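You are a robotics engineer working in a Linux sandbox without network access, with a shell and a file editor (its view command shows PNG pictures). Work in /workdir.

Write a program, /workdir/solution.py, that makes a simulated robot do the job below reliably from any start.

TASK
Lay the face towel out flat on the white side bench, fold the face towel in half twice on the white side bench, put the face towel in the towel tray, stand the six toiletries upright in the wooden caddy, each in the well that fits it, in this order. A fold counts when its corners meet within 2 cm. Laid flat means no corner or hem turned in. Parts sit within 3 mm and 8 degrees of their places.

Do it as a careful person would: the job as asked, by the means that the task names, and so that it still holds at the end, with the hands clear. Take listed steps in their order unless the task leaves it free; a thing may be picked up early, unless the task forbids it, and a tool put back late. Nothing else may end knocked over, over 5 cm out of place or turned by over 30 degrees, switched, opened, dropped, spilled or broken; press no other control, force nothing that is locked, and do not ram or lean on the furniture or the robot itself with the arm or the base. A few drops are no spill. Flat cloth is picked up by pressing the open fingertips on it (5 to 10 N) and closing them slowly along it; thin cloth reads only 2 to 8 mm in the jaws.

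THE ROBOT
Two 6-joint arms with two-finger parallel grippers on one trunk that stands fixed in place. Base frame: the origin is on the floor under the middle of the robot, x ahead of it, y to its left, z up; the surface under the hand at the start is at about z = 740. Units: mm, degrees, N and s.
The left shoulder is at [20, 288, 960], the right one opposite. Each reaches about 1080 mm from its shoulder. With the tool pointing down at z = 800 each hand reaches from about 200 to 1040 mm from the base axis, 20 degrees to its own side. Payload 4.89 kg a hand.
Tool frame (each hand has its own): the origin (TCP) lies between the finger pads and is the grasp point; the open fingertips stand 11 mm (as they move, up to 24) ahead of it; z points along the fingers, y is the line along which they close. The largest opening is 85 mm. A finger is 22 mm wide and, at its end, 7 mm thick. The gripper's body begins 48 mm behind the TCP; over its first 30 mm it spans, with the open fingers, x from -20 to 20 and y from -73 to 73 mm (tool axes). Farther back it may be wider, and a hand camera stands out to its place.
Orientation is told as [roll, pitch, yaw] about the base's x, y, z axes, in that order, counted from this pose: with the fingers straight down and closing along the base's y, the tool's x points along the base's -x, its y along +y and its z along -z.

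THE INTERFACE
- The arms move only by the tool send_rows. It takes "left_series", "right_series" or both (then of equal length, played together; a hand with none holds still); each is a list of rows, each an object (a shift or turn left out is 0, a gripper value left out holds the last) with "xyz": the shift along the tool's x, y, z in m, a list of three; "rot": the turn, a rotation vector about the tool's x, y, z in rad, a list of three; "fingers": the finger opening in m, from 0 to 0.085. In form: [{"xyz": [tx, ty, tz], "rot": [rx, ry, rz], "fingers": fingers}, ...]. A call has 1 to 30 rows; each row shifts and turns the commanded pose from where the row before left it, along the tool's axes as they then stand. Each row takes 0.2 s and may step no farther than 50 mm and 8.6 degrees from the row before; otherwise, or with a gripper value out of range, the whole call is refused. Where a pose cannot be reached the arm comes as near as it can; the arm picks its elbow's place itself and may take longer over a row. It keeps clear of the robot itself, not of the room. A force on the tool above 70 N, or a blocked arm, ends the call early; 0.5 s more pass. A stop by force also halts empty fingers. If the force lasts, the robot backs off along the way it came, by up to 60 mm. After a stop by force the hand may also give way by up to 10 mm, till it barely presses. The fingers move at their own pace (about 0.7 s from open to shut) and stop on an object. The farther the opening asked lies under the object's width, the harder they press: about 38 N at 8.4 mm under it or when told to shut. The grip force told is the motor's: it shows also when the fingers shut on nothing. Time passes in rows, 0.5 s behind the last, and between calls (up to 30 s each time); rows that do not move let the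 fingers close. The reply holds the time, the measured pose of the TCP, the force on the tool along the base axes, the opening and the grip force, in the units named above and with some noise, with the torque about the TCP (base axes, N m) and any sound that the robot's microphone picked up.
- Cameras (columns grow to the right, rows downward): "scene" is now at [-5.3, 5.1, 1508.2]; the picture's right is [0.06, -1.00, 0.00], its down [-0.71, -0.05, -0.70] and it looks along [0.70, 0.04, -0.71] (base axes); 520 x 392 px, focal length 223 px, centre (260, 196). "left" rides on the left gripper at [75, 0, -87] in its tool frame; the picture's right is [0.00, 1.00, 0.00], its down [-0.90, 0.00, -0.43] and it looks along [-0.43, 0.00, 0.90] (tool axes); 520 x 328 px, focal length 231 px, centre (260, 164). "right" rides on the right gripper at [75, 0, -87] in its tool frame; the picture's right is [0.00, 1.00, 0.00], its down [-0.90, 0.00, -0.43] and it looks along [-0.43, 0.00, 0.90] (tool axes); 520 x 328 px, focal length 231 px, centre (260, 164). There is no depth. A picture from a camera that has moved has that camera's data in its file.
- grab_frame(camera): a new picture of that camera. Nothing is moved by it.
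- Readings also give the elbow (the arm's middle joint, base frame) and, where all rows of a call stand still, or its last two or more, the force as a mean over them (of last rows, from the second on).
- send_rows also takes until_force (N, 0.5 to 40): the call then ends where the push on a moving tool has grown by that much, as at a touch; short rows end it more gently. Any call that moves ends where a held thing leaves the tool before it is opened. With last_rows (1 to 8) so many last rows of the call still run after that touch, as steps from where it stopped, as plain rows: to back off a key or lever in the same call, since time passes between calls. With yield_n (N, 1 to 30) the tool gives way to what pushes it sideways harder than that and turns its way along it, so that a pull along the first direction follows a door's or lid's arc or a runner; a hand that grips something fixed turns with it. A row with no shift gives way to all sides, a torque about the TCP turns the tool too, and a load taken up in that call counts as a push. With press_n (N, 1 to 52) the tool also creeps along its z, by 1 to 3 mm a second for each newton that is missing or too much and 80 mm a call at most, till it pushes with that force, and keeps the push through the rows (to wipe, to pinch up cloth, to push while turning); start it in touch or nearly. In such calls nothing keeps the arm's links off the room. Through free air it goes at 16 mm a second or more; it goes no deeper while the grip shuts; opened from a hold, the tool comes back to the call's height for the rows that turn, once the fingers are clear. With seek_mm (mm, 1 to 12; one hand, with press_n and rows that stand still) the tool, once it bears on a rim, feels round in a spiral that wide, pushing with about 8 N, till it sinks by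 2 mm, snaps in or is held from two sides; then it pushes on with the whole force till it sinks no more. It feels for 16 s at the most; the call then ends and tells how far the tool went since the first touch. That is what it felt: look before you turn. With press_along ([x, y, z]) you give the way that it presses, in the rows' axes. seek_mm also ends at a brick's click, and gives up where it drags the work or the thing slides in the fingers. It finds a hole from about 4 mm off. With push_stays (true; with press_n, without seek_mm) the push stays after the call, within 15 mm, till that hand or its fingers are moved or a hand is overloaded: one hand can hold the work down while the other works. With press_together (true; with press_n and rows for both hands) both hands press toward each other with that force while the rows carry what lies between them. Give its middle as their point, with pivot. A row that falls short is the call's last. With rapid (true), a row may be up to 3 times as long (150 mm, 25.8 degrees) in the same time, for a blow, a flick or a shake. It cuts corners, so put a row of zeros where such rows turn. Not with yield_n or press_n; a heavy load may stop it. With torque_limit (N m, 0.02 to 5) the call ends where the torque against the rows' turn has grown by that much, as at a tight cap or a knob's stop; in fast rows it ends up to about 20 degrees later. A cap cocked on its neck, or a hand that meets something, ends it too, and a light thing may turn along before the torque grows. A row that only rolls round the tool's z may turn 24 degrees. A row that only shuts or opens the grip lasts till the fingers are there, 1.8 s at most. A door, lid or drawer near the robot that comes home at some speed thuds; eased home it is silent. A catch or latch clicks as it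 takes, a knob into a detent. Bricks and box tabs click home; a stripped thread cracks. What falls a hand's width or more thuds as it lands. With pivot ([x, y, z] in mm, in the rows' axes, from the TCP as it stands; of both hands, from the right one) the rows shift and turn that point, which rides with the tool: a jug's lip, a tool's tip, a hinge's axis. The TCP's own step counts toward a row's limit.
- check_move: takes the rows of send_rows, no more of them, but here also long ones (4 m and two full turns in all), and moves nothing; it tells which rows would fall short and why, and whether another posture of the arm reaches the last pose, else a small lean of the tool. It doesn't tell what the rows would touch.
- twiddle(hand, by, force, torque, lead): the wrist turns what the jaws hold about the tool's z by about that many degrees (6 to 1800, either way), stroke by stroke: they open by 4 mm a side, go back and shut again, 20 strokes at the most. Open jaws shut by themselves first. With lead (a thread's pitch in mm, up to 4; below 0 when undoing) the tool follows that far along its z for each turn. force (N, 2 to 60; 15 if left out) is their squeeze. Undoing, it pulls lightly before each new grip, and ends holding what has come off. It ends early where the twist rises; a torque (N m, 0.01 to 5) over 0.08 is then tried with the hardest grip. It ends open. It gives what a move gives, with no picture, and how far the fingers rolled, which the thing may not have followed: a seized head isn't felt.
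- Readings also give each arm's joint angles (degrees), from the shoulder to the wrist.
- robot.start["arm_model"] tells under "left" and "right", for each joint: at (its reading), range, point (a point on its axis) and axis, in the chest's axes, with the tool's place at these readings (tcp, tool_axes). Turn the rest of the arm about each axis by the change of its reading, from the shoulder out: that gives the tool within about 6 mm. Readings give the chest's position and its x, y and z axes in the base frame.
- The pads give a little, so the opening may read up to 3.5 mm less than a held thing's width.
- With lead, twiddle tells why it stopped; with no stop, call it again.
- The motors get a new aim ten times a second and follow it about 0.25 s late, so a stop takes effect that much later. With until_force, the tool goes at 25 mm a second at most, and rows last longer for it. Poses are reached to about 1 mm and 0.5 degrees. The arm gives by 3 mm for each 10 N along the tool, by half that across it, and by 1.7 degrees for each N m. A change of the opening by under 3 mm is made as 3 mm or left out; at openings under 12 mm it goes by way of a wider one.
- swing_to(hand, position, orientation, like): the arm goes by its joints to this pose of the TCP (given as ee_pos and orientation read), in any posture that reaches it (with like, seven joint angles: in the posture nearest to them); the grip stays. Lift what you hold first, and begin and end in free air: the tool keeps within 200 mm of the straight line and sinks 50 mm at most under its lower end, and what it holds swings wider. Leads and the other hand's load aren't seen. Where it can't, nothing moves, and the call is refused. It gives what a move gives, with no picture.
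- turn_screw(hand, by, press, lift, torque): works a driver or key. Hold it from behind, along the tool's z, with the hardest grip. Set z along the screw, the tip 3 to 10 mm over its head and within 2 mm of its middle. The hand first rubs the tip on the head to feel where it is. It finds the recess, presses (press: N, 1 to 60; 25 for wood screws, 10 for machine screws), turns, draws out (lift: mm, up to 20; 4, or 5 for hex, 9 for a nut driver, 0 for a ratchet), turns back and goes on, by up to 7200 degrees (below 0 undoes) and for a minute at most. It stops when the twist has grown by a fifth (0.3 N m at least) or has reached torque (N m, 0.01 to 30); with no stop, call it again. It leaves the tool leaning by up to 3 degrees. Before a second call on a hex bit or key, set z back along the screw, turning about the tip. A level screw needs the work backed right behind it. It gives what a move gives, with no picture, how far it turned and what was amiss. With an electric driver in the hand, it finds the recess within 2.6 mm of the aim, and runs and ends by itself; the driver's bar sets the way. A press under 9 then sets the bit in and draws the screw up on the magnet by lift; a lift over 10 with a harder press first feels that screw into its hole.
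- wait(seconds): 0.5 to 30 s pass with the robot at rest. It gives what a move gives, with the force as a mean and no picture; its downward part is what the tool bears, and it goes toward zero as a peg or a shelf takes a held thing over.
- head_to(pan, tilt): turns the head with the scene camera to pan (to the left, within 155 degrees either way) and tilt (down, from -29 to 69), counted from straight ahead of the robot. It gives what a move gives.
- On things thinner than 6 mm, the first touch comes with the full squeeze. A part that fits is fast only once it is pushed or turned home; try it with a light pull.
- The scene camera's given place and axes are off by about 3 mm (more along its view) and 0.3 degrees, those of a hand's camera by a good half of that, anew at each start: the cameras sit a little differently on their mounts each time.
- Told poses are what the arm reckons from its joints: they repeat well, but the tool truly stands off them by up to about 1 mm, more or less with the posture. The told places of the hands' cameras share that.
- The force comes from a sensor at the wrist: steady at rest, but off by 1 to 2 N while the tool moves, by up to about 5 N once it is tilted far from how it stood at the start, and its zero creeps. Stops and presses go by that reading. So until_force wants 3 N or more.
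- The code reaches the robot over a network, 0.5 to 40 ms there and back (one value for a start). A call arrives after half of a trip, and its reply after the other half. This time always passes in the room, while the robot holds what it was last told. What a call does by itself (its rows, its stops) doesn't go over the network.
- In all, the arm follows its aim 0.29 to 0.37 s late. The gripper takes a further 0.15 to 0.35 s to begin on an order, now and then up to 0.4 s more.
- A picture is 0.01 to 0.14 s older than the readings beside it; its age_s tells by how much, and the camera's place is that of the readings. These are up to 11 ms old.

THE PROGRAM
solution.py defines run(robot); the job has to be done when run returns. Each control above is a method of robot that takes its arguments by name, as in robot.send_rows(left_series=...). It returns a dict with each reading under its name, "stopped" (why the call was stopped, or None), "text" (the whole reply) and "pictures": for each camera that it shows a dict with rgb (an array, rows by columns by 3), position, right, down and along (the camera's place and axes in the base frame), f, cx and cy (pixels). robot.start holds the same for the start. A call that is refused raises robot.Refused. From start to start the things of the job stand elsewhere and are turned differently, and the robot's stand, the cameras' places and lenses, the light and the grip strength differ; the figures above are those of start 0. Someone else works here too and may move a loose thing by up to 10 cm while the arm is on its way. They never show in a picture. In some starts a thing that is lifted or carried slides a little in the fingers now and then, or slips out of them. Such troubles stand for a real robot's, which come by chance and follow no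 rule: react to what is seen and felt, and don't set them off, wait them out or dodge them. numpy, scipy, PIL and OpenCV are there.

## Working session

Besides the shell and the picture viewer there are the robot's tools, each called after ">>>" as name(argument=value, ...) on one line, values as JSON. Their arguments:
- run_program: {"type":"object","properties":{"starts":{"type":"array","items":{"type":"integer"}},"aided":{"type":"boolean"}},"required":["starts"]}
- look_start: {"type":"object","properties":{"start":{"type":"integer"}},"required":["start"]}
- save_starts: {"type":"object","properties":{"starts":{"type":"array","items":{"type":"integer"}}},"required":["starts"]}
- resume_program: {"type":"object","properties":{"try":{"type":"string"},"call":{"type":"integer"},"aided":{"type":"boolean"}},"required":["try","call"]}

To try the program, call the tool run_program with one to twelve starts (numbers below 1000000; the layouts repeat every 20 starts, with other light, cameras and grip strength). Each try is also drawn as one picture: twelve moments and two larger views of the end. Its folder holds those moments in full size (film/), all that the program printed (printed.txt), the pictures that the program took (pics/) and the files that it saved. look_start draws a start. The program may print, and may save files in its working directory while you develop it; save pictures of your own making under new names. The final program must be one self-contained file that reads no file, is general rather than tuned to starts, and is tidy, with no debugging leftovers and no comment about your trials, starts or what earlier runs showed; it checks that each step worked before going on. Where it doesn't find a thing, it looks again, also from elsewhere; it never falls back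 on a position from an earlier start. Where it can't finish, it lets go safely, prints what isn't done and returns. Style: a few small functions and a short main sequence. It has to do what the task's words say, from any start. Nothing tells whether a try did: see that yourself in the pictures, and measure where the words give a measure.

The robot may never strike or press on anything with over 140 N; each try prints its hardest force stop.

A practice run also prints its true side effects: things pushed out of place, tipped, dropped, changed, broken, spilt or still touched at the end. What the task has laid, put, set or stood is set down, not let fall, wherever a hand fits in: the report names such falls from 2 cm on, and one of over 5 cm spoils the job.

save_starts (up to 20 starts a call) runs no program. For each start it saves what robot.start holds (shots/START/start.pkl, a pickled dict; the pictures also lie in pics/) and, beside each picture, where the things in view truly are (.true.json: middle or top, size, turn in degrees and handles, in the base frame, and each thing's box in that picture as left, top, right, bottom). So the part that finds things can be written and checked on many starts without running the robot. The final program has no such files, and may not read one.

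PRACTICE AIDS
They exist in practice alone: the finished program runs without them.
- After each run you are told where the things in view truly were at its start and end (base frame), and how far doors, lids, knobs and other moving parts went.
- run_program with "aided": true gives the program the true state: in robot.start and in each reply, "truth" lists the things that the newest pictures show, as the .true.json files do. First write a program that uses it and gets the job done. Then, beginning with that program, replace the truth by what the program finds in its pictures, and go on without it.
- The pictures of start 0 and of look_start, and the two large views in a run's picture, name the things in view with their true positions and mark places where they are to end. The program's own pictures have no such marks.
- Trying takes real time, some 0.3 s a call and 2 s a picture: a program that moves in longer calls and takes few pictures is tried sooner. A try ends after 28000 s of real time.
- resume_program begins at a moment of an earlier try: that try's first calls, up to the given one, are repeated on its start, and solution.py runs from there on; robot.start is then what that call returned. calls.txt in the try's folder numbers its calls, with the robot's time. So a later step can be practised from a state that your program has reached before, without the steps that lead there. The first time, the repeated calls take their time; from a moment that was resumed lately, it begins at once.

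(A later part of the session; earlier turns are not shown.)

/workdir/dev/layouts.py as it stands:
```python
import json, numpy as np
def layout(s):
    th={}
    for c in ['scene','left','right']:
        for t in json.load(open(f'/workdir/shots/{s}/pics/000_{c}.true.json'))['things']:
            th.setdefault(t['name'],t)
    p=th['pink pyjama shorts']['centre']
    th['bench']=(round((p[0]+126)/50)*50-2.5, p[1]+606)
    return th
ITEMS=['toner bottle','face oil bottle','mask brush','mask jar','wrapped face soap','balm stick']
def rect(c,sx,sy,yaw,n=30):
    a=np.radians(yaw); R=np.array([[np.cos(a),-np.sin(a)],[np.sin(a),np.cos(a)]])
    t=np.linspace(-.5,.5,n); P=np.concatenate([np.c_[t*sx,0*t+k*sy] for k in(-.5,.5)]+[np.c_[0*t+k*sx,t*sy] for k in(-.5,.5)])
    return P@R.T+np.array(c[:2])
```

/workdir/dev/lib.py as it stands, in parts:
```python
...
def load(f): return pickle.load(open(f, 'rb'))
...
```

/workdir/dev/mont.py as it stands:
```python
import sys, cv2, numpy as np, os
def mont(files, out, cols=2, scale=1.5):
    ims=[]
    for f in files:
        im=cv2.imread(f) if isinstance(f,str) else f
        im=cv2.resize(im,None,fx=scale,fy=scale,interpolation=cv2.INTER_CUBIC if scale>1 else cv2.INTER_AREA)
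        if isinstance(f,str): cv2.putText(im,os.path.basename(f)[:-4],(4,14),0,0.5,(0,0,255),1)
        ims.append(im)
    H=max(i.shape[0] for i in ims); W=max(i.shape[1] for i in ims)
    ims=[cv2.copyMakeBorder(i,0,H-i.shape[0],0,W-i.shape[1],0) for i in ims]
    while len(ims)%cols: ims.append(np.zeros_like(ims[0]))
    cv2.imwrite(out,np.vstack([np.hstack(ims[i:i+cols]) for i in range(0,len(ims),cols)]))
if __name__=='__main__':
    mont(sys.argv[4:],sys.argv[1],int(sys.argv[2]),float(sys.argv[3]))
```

View /workdir/v/m.png

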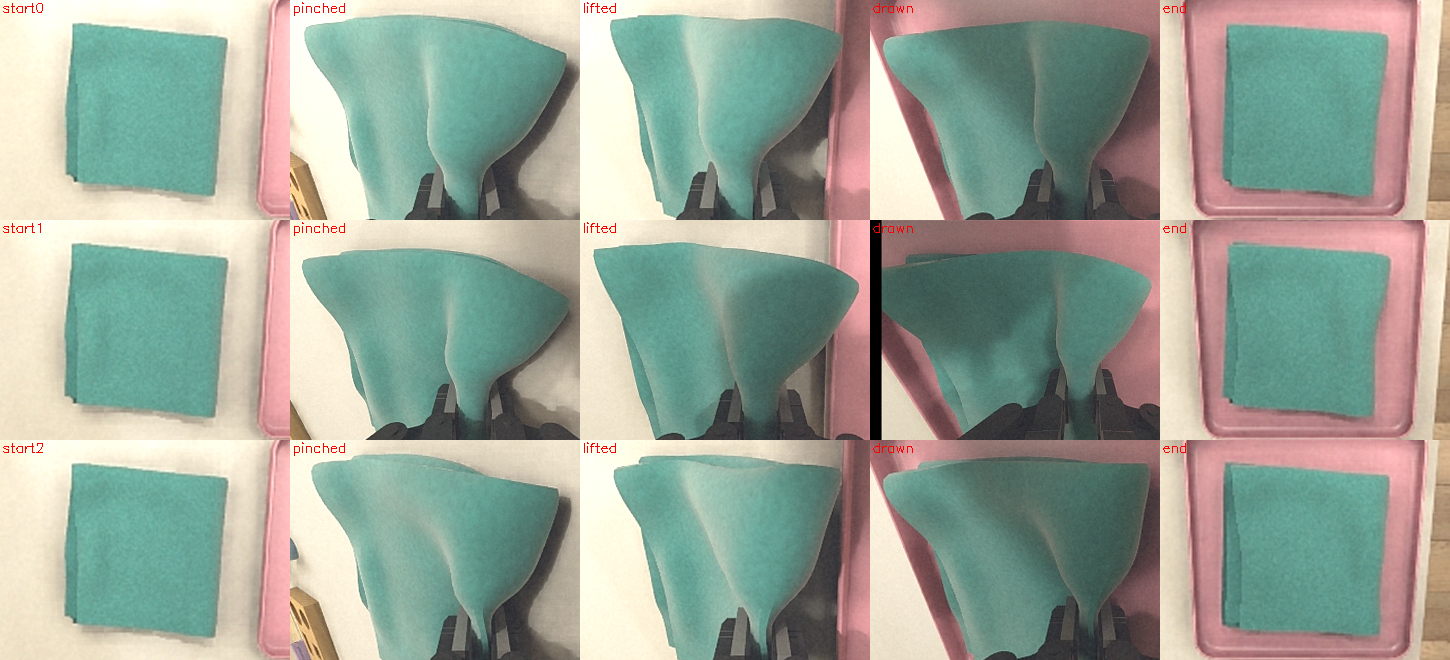

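```bash
cd /workdir/runs; ls -d 034*; for r in 034_start11 034_start5 034_start12 034_start17; do echo == $r; grep -E "pinched|stage|edge |pair" $r/log.txt | grep -v " pair " | tail -14 | cut -c1-120; done; cat ../dev/t7.py | head -40; cat ../dev/lib.py
```

```text
034_start11
034_start12
034_start17
034_start3
034_start5
034_start8
== 034_start11
821/1619 pinched left 0.00 [621,152,775,-0.20,0.00,-69.5] [0.90,1.2,1.4] None
829/1633 stage 0 0
835/1639 edge 9 -1.0
841/1647 pinched left 0.00 [621,151,775,-0.10,0.10,-69.3] [0.80,0.90,1.4] None
850/1660 stage 0 0
856/1667 edge 9 -0.50
862/1674 pinched left 0.00 [622,151,774,0.00,0.00,-68.8] [0.80,1.1,1.4] None
870/1689 stage 0 0
876/1695 edge 9 -0.50
883/1702 pinched left 0.00 [621,152,775,-0.30,0.10,-69.9] [0.90,1.4,1.4] None
891/1715 stage 0 0
897/1722 edge 9 -1.0
903/1729 pinched left 0.00 [620,152,775,-0.30,0.30,-70.0] [1.0,1.4,1.5] None
912/1744 stage 0 0
== 034_start5
810/1754 pinched left 0.00 [628,196,773,0.00,0.10,-66.7] [0.30,0.90,0.90] None
820/1770 stage 0 0
827/1777 edge 9 0.00
834/1786 pinched left 0.00 [629,195,772,-0.10,-0.10,-69.6] [0.30,1.0,1.3] None
846/1806 stage 0 0
852/1814 edge 9 0.00
858/1821 pinched left 0.00 [628,194,773,-0.10,0.20,-70.0] [0.10,1.1,1.1] None
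869/1838 stage 0 0
875/1845 edge 9 -0.50
881/1855 pinched left 0.00 [629,194,769,-0.50,-0.30,-67.7] [0.50,1.2,1.8] None
893/1876 stage 0 0
900/1884 edge 9 -0.50
906/1895 pinched left 0.00 [628,193,769,0.00,0.20,-71.2] [0.00,1.5,2.3] None
918/1916 stage 0 0
== 034_start12
782/1719 stage 0 0
789/1726 edge 9 -1.0
795/1748 pinched left 1.9 [781,261,780,0.10,0.00,-69.8] [-1.4,-0.30,6.2] None
813/1789 stage 0 0
841/1830 edge 9 -1.0
847/1849 pinched left 4.3 [635,337,769,-2.8,0.00,-61.7] [0.10,-0.50,6.5] None
851/1865 edge 9 -5.5
857/1894 pinched right 6.5 [707,136,779,-3.0,-0.10,-93.3] [2.2,0.20,5.3] None
880/1987 stage 0 0
888/1996 edge 9 1.0
894/2008 pinched left 4.3 [660,180,767,3.2,0.00,-83.3] [-1.9,0.00,6.6] None
899/2029 edge 9 0.00
905/2051 pinched right 5.9 [698,-35.1,769,3.3,-0.10,-76.4] [-1.0,0.30,5.6] None
927/2096 stage 0 0
== 034_start17
1602/2984 edge 9 0.00
1608/2994 pinched left 6.0 [856,311,767,-3.1,-0.10,-83.0] [2.2,0.30,6.1] None
1620/3014 stage 1 1
1626/3020 edge 9 1.5
1632/3031 pinched left 4.8 [855,312,767,-3.1,0.00,-83.1] [2.3,0.90,5.8] None
1642/3050 stage 1 1
1648/3056 edge 9 1.0
1654/3068 pinched left 4.8 [855,312,767,-2.9,-0.10,-83.1] [1.3,0.20,5.0] None
1665/3088 stage 1 1
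1671/3095 edge 9 1.5
1677/3106 pinched left 4.8 [854,313,767,-2.5,-0.10,-83.0] [2.9,0.70,6.6] None
1690/3128 stage 1 1
1696/3135 edge 9 1.0
1702/3148 pinched left 5.2 [854,313,767,-2.8,-0.40,-82.8] [1.4,0.30,5.0] None
from lib import *
def looks(run):
    """per decisive look: n, truth, shape, stage, events after"""
    out=[]; n=None; cur=None; var=''
    for l in open(f'/workdir/runs/{run}/log.txt'):
        w=l.split()
        if w[1]=='look': n=int(w[2])
        if w[1]=='towel': cur=dict(n=n,t=eval(w[3]) if w[3]!='None' else None,pin=[],before=None,edge=[],clock=w[0])
        if w[1]=='shape': cur['shape']=' '.join(w[2:4])
        if w[1]=='stage': cur['stage']=int(w[2]); cur['done']=int(w[3]); out.append(cur)
        if w[1]=='pinched' and out: out[-1]['pin'].append((w[2][0],float(w[3]),eval(w[4])))
        if w[1]=='edge' and out: out[-1]['edge'].append(w[3] if w[2]!='0' else 'x')
        if w[1]=='variant': var=w[2]
        if w[1]=='stage': cur['var']=var
        if w[1]=='before' and out: out[-1]['before']=w[2:]
    return out
def offs(t):
    C=np.array(t[0]); o=np.argsort(C[:,2])
    if t[1]>0.4: # strip: pair corners
        L=C[np.argsort(-C[:,1])]; return 'L%s R%s'%tuple(tuple((p[np.argmax(p[:,2])]-p[np.argmin(p[:,2])]).tolist()) for p in (L[:2],L[2:]))
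    return '%s spread %.0f'%(str((C[o[1:]]-C[o[0]]).tolist()).replace(' ',''),max(gap(a,b) for a in C for b in C))
def tile(run,s,half=180,k=0.6):
    v=look(run,s['n']); loop,_=outline(v); c=loop.mean(0)
    im,to=topdown(v,c,half,k,745); im=np.clip((im/255.)**0.8*1.15*255,0,255).astype(np.uint8)
    if s['t']:
        for i,c in enumerate(s['t'][0]): cv2.circle(im,to(c),1,(0,0,255),-1)
    for h,w,p in s['pin']: cv2.circle(im,to(p),2,(0,255,255),-1); cv2.putText(im,'%s%.0f'%(h.upper(),w),to(p),0,.4,(0,255,255))
    cv2.putText(im,run[9:]+' %s s%d'%(s['t'] and s['t'][1],s['stage']),(2,12),0,.42,(255,0,0)); return im
if __name__=='__main__':
  ims=[]; cols=int(sys.argv[1]); runs=[r.split('/')[-1] for a in sys.argv[2:] for r in sorted(glob.glob('/workdir/runs/'+a))]
  for run in runs:
    S=looks(run); print(run[9:],' '.join('%s:%d%s'%(s['t'] and s['t'][1],s['stage'],'!'*any(p[1]<1.5 for p in s['pin'])) for s in S))
    for k,s in enumerate(S):
        if k and 0<S[k-1]['done']<4 and s['t']: print('  ',s['var'],S[k-1]['done'],'->',s['stage'],s['shape'],'w',[p[1] for p in S[k-1]['pin']],'e',','.join(S[k-1]['edge']),offs(s['t']))
    if cols:
        row=[tile(run,s) for s in S[-cols:]]; ims+=row+[np.zeros_like(row[0])]*(cols-len(row))
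  if cols: mont(ims,'/workdir/v/m.png',cols*max(1,8//cols),1)
import glob, pickle, sys, time
def trace(*a): pass
for f in sorted(glob.glob('/workdir/src/s[0-9]*.py')): exec(compile(open(f).read(), f, 'exec'))
from layouts import layout, ITEMS as NAMES
from mont import mont
np.set_printoptions(precision=1, suppress=True, linewidth=200)
def load(f): return pickle.load(open(f, 'rb'))
def view_of(d, bench=None):
    v = View(d['pic'], bench); v.rgb = d['pic']['rgb']; l = d['last']
    for h in HANDS: v.hide_hand(np.r_[l[h + '_ee_pos'], l[h + '_orientation']], l[h + '_gripper_width'])
    return v
def overlay(v, parts, pose, half=45, k=3, text=''):
    c = np.round(v.pixels(placed(np.vstack([p[1] for p in parts]).mean(0), pose))).astype(int)
    M = np.array([[k, 0, -k * (c[0] - half)], [0, k, -k * (c[1] - half)]], float)
    im = cv2.warpAffine(v.rgb[..., ::-1], M, (2 * half * k, 2 * half * k), flags=cv2.INTER_CUBIC)
    P, N = edges(v, parts, pose, v.hidden)
    for u in v.pixels(placed(P, pose)):
        q = np.round(M @ [*u, 1]).astype(int)
        if 0 <= q[0] < im.shape[1] and 0 <= q[1] < im.shape[0]: im[q[1], q[0]] = (0, 0, 255)
    cv2.putText(im, text, (2, 12), 0, .42, (255, 0, 0)); return im
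def look(run, n):
    d = load(glob.glob(f'/workdir/runs/{run}/look_{n:03d}*')[0]); v = view_of(d, d.get('bench')); v.calibrated = d.get('offset') is not None; v.eye = v.eye + (d['offset'] if v.calibrated else 0); v.d = d
    v.tool = {h: np.r_[d['last'][h + '_ee_pos'], d['last'][h + '_orientation']] for h in HANDS}; return v
def draw(v, items, k=2):
    im = cv2.resize(v.rgb[..., ::-1], None, fx=k, fy=k, interpolation=cv2.INTER_CUBIC)
    for parts, pose in items:
        P, N = edges(v, parts, pose, v.hidden)
        for u in v.pixels(placed(P, pose)): cv2.circle(im, tuple(np.round((u + .5) * k - .5).astype(int).tolist()), 0, (0, 0, 255), -1)
    return im
def topdown(v, c, half=220, k=1.0, z=745):
    n = int(2 * half * k); a = (half - (np.arange(n) + .5) / k)
    grid = np.stack(np.meshgrid(c[0] + a, c[1] + a, [z], indexing='ij'), -1)[:, :, 0]
    px = v.pixels(grid).astype(np.float32)
    im = cv2.remap(np.ascontiguousarray(v.rgb[..., ::-1]), px[..., 0], px[..., 1], cv2.INTER_CUBIC)
    to = lambda p: (int((half - (p[1] - c[1])) * k), int((half - (p[0] - c[0])) * k))
    return im, to
```

```bash
cd /workdir; cat dev/layouts.py | head -30; python3 - <<'EOF'
import json,glob,numpy as np
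for s in range(20):
    T={}
    for f in glob.glob(f'/workdir/shots/{s}/pics/*.true.json'):
        t=json.load(open(f)); t=t.get('things',t) if isinstance(t,dict) else t
        for x in t:
            if x['name'] not in T or 'top' in x: T[x['name']]=x
    try:
        b=np.array(T['white side bench']['top'][:2]); tr=T['towel tray']; c=np.array((tr.get('top') or tr['centre'])[:2])
        ys=[(np.array(T[n]['centre'][:2])-b).round().astype(int).tolist() for n in T if n in('toner bottle','face oil bottle','mask brush','mask jar','wrapped face soap','balm stick','wooden caddy')]
        print(s,b,(c-b),'leftmost',sorted(ys,key=lambda p:-p[1])[:2])
    except Exception as e: print(s,e)
EOF
```

```text
import json, numpy as np
def layout(s):
    th={}
    for c in ['scene','left','right']:
        for t in json.load(open(f'/workdir/shots/{s}/pics/000_{c}.true.json'))['things']:
            th.setdefault(t['name'],t)
    p=th['pink pyjama shorts']['centre']
    th['bench']=(round((p[0]+126)/50)*50-2.5, p[1]+606)
    return th
ITEMS=['toner bottle','face oil bottle','mask brush','mask jar','wrapped face soap','balm stick']
def rect(c,sx,sy,yaw,n=30):
    a=np.radians(yaw); R=np.array([[np.cos(a),-np.sin(a)],[np.sin(a),np.cos(a)]])
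    t=np.linspace(-.5,.5,n); P=np.concatenate([np.c_[t*sx,0*t+k*sy] for k in(-.5,.5)]+[np.c_[0*t+k*sx,t*sy] for k in(-.5,.5)])
    return P@R.T+np.array(c[:2])
0 'white side bench'
1 'white side bench'
2 [748. 140.] [ 30. 315.] leftmost [[-110, -226], [74, -254]]
3 'white side bench'
4 'white side bench'
5 [797.  90.] [ 55. 337.] leftmost [[64, -267], [-168, -280]]
6 [747.  40.] [-24. 333.] leftmost [[-154, -259], [-210, -273]]
7 [698. -60.] [-28. 338.] leftmost [[-206, -211], [64, -252]]
8 [798.  90.] [-80. 273.] leftmost [[-140, -223], [-46, -230]]
9 [747.  40.] [-85. 274.] leftmost [[-129, -219], [1, -262]]
10 [848. -60.] [ -6. 330.] leftmost [[-56, -190], [150, -191]]
11 [748. -10.] [-21. 337.] leftmost [[-44, -204], [122, -224]]
12 [797.  90.] [ 50. 291.] leftmost [[-150, -238], [33, -286]]
13 [747.  40.] [-22. 313.] leftmost [[-129, -220], [209, -262]]
14 [797.  40.] [ 19. 326.] leftmost [[-26, -209], [-180, -255]]
15 [748.  40.] [ 28. 329.] leftmost [[-196, -211], [-124, -241]]
16 [747. -60.] [-34. 297.] leftmost [[-189, -233], [-104, -251]]
17 [797.  90.] [ 17. 304.] leftmost [[-199, -218], [106, -227]]
18 [747.  40.] [ -6. 295.] leftmost [[-190, -226], [106, -235]]
19 [747.  40.] [ 30. 260.] leftmost [[-33, -208], [-183, -261]]
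```

```bash
cd /workdir/runs; for r in 034_start11 034_start5 034_start12 034_start8 034_start3; do echo == $r; grep -E "pinched" $r/log.txt | awk '$4<1.5' | cut -c1-100 | head -8; done; cd ../dev; python3 t7.py 1 '034_start11' 034_start5 034_start12 034_start17 | grep -v '^  ' | cut -c1-400
```

```text
== 034_start11
539/1208 pinched left 0.00 [610,149,769,3.2,0.00,-72.1] [0.40,0.20,1.9] None
561/1249 pinched left 0.00 [626,150,774,-0.30,0.00,-71.7] [0.60,0.90,1.2] None
583/1291 pinched left 0.00 [626,151,772,0.00,0.30,-71.2] [0.90,0.80,1.1] None
605/1327 pinched left 0.00 [625,152,771,-0.30,0.10,-72.3] [0.80,0.90,1.0] None
626/1354 pinched left 0.00 [624,152,772,0.00,-0.10,-70.3] [1.1,0.80,1.4] None
650/1384 pinched left 0.00 [624,151,770,-0.10,0.10,-70.0] [0.90,0.90,0.90] None
672/1412 pinched left 0.00 [623,151,771,-0.20,0.10,-69.7] [0.90,0.90,1.1] None
694/1438 pinched left 0.00 [623,152,770,0.00,-0.10,-70.1] [0.80,0.80,1.0] None
== 034_start5
484/1036 pinched left 0.00 [603,184,769,3.1,0.00,-72.6] [-0.50,1.6,4.3] None
504/1075 pinched left 1.2 [637,201,768,2.9,0.30,-74.8] [-1.6,0.10,5.0] None
526/1118 pinched left 0.00 [676,210,768,2.8,0.20,-90.5] [-1.6,1.0,4.9] None
671/1546 pinched left 0.00 [633,197,770,0.10,0.10,-69.2] [0.10,0.90,0.80] None
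693/1584 pinched left 0.00 [631,195,771,-0.10,-0.10,-69.4] [0.10,1.2,0.80] None
716/1619 pinched left 0.00 [628,195,774,-0.40,0.10,-68.3] [0.30,1.0,0.80] None
738/1651 pinched left 0.00 [629,195,772,-0.10,0.00,-68.9] [0.00,1.1,1.3] None
763/1687 pinched left 0.00 [628,194,773,0.00,0.00,-70.8] [-0.20,1.4,1.1] None
== 034_start12
333/683 pinched right 0.00 [671,67.3,770,3.3,0.00,13.7] [0.80,-1.7,5.5] None
553/1190 pinched left 0.00 [790,266,779,0.30,0.00,-70.5] [-0.10,-0.20,5.4] None
575/1253 pinched left 0.00 [792,261,780,0.20,-0.20,-74.7] [-1.4,0.10,5.6] None
596/1316 pinched left 0.00 [791,263,779,0.00,-0.30,-73.1] [-0.30,-0.40,6.1] None
618/1361 pinched left 0.00 [790,262,780,0.20,-0.10,-72.5] [-1.4,-0.30,5.6] None
641/1402 pinched left 0.00 [788,266,779,0.00,0.00,-71.9] [-0.70,-0.50,5.8] None
665/1442 pinched left 0.00 [790,260,780,0.10,-0.30,-74.7] [-1.6,-0.20,5.6] None
686/1492 pinched left 0.00 [788,262,780,0.20,0.10,-72.6] [-1.4,0.10,5.8] None
== 034_start8
== 034_start3
567/1216 pinched right 0.00 [784,-38.6,768,-2.6,0.30,-89.9] [0.80,1.5,6.5] None
588/1267 pinched right 0.00 [813,-37.4,768,-2.7,0.10,-83.7] [0.60,-0.20,4.8] None
619/1344 pinched right 0.00 [850,-12.0,767,2.9,-0.40,6.9] [0.20,-0.70,6.3] None
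646/1400 pinched right 1.3 [851,16.4,768,3.1,-0.10,14.5] [-0.10,-1.3,5.9] None
744/1659 pinched right 0.80 [627,127,768,-2.8,0.30,27.5] [-1.7,-0.30,6.1] None
11 0.24:0 0.68:0 1:1 0.52:2 0.26:3 0.26:0 0.38:0 0.59:0 0.61:0 0.62:0 0.63:0 0.64:0! 0.64:0! 0.64:0! 0.64:0! 0.64:0! 0.64:0! 0.64:0! 0.64:0! 0.64:0! 0.64:0! 0.64:0! 0.64:0! 0.64:0! 0.64:0! 0.64:0! 0.64:0! 0.64:0! 0.64:0! 0.64:0
5 0.23:0 0.89:0 1:1 0.51:0 0.35:0 0.55:0 1:1 0.52:2 0.27:3 0.25:0 0.38:0! 0.36:0! 0.35:0! 0.34:0 0.42:0 0.42:0 0.79:0! 0.79:0! 0.79:0! 0.79:0! 0.79:0! 0.79:0! 0.79:0! 0.79:0! 0.79:0! 0.79:0! 0.79:0! 0.8:0
12 0.23:0 0.68:0 1:1 0.52:2 0.27:3 0.23:0 0.31:0! 0.3:0 0.39:0 0.99:1 0.51:2 0.26:3 0.28:0! 0.28:0! 0.28:0! 0.28:0! 0.28:0! 0.28:0! 0.28:0! 0.29:0! 0.29:0! 0.29:0! 0.29:0! 0.29:0 0.39:0 0.58:0 0.88:0
17 0.22:0 0.71:0 1:1 0.52:2 0.27:3 0.26:4 0.38:0 0.5:0 0.85:0 0.87:0 1:1 1:1 1:1 1:1 1:1 1:1 1:1 1:1 1:1 1:1 1:1 1:1 1:1 1:1 1:1 1:1 1:1 1:1 1:1 1:1 1:1 1:1 1:1 1:1 1:1 1:1 1:1 1:1 0.99:1 1:1 1:1 1:1 0.99:1 0.99:1 0.99:1 1:1 1:1 1:1 0.99:1 0.99:1 0.99:1 0.99:1 1:1 1:1 1:1 1:1 1:1 0.99:1 0.99:1 0.99:1
```

View /workdir/v/m.png

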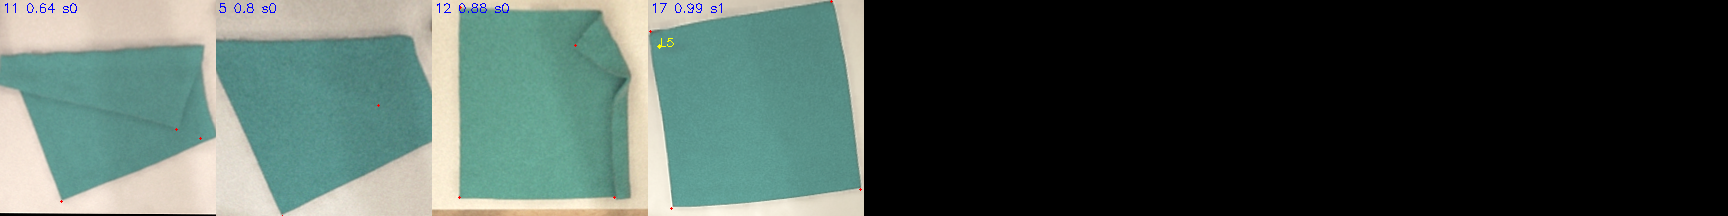

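```bash
cd /workdir/runs; cat */log.txt | grep " move " | grep -v "move None" | sed -E 's/^[0-9]+\/[0-9]+ move //; s/ [lr]\[.*//' | sed -E 's/[0-9]+/N/g' | sort | uniq -c | sort -rn | head -20; grep -l -i "left the\|slipped" */log.txt | head -30
```

```text
    119 stopped in row N (right hand): the force on the tool changed by as much as was asked; the commanded pose now lies on the row's line, as far along as the tool got
     63 stopped in row N (left hand): the force on the tool changed by as much as was asked; the commanded pose now lies on the row's line, as far along as the tool got
      5 stopped in row N (right hand): the force on the tool passed its limit at N N (the readings are from after the stop); the commanded pose is now the measured one
      5 stopped in row N (left hand): the arm was blocked (hand on something outside); the commanded pose is now the measured one
      1 stopped in row N (right hand): the held thing left the tool; the commanded pose is now the measured one
      1 stopped in row N (left hand): the held thing left the tool; the commanded pose is now the measured one
      1 stopped in row N (left hand): the arm was blocked; the commanded pose is now the measured one
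007_start3/log.txt
008_start3/log.txt
016_start0/log.txt
034_start12/log.txt
```

```bash
cd /workdir/runs; for r in 007_start3 016_start0 034_start12; do echo == $r; grep -i -B3 -A3 "left the" $r/log.txt | cut -c1-190; done; grep -h "was blocked" */log.txt | cut -c1-220; grep -l "was blocked" */log.txt
```

```text
== 007_start3
press t54/10  |l 600,-11,766.8 -0,0,30 F-1.2,0.7,4.7 w40.3 |r 870,-99,765.6 0,0,-59 F-0.1,-0.3,4.5 w40.3
close t56/16  |l 601,-12,768.3 -0,-0,30 F1.4,-0.2,6.6 w0.0 |r 869,-98,767.0 -0,0,-59 F-2.1,0.4,6.6 w4.5
   towel ([[880,-119,751],[586,-29,742],[718,66,748],[895,183,747]],0.67,775)
go t57/22 stopped in row 3 (left hand): the held thing left the tool; the commanded pose is now the measured one |l 605,6,872.5 0,0,30 F-0.2,0.3,-0.8 w0.0 |r 861,-78,872.6 -0,0,-59 F-0.2,0.3
   towel ([[872,-99,856],[598,-43,749],[725,60,748],[888,174,747]],0.64,861)
go t64/51  |l 621,89,977.7 0,-0,37 F-0.2,0.5,-0.1 w0.0 |r 757,-95,978.1 -0,-0,-52 F-0.1,-0.4,-0.2 w4.5
go t70/78  |l 638,173,1083.1 0,0,44 F-0.4,0.2,-0.6 w0.0 |r 654,-113,1083.5 -0,0,-46 F0.0,0.0,-0.2 w4.5
== 016_start0
145/318 move None l[659,222,1095,0.00,-0.00,-90.0] r[659,35.8,1095,0.00,-0.00,-90.0] l[0.15,1.0,-0.60] r[0.25,-0.25,-2.3]
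147/326 move stopped in row 4 (left hand): the force on the tool changed by as much as was asked; the commanded pose now lies on the row's line, as far along as the tool got l[659,286,1095,0
147/326 stretched 207 [0.40,-3.1,-0.40] [0.10,2.9,0.00] 3.5 3.8
153/352 move stopped in row 20 (left hand): the held thing left the tool; the commanded pose is now the measured one l[849,230,774,0.00,0.00,-90.1] r[849,27.3,774,0.00,0.00,-89.7] l[-0.95,1.
153/354 opened l[848,231,775,-0.10,0.10,-90.1] r[849,22.9,776,0.10,-0.40,-89.8] l[0.50,0.10,0.30] r[0.00,1.1,2.7]
155/359 move None l[848,231,895,-0.10,0.10,-90.1] r[849,22.9,896,0.10,-0.40,-89.8] l[-0.20,-0.20,-0.90] r[0.00,-0.50,-0.70]
158/368 move None l[759,129,1090,0.00,10.0,0.00] r[759,-191,1090,0.00,10.0,0.00] l[-0.24,0.14,0.80] r[-0.44,0.14,0.60]
== 034_start12
357/732 edge 9 -4.0
359/735 move None r[692,69.3,782,2.8,0.00,20.8] r[0.10,-0.22,-0.26]
363/752 pinched right 4.0 [685,87.8,772,2.7,-0.20,20.7] [1.6,-1.7,6.8] None
366/760 move stopped in row 9 (right hand): the held thing left the tool; the commanded pose is now the measured one l[661,195,1095,-0.00,-0.00,-90.0] r[661,44.7,1095,0.00,-0.00,-90.0] l[-28
371/774 move None l[850,194,774,0.00,0.00,-54.4] r[850,45.9,774,1.2,-0.76,-26.2] l[-0.08,0.09,-0.43] r[-0.07,0.44,0.68]
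374/782 move None l[869,194,890,-0.30,0.00,-54.4] r[868,46.0,885,1.4,-0.80,-26.0] l[0.00,-0.20,-94.8] r[-1.0,-0.20,-104]
376/787 move None l[698,218,1090,0.00,10.0,0.00] r[698,-102,1090,0.00,10.0,0.00] l[-0.44,-0.83,-0.50] r[-1.1,1.2,-0.30]
280/76 move stopped in row 5 (left hand): the arm was blocked; the commanded pose is now the measured one l[890,247,787,-15.8,-5.0,-94.7] l[-98.9,5.0,8.7]
284/80 move stopped in row 4 (left hand): the arm was blocked (hand on something outside); the commanded pose is now the measured one l[930,244,884,-3.6,-2.4,-93.5] l[-143,5.7,-95.5]
274/56 move stopped in row 10 (left hand): the arm was blocked (hand on something outside); the commanded pose is now the measured one l[879,247,787,-18.2,-3.4,-93.8] l[-81.3,3.1,15.2]
280/72 move stopped in row 13 (left hand): the arm was blocked (hand on something outside); the commanded pose is now the measured one l[932,244,884,-2.2,-2.6,-93.5] l[-69.8,0.16,-96.2]
274/61 move stopped in row 11 (left hand): the arm was blocked (hand on something outside); the commanded pose is now the measured one l[870,248,787,-20.9,-3.0,-93.7] l[-65.0,0.76,8.7]
278/77 move stopped in row 5 (left hand): the arm was blocked (hand on something outside); the commanded pose is now the measured one l[923,244,884,-5.0,-2.2,-93.5] l[-109,2.2,-95.5]
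025_start2/log.txt
026_start2/log.txt
027_start2/log.txt
```

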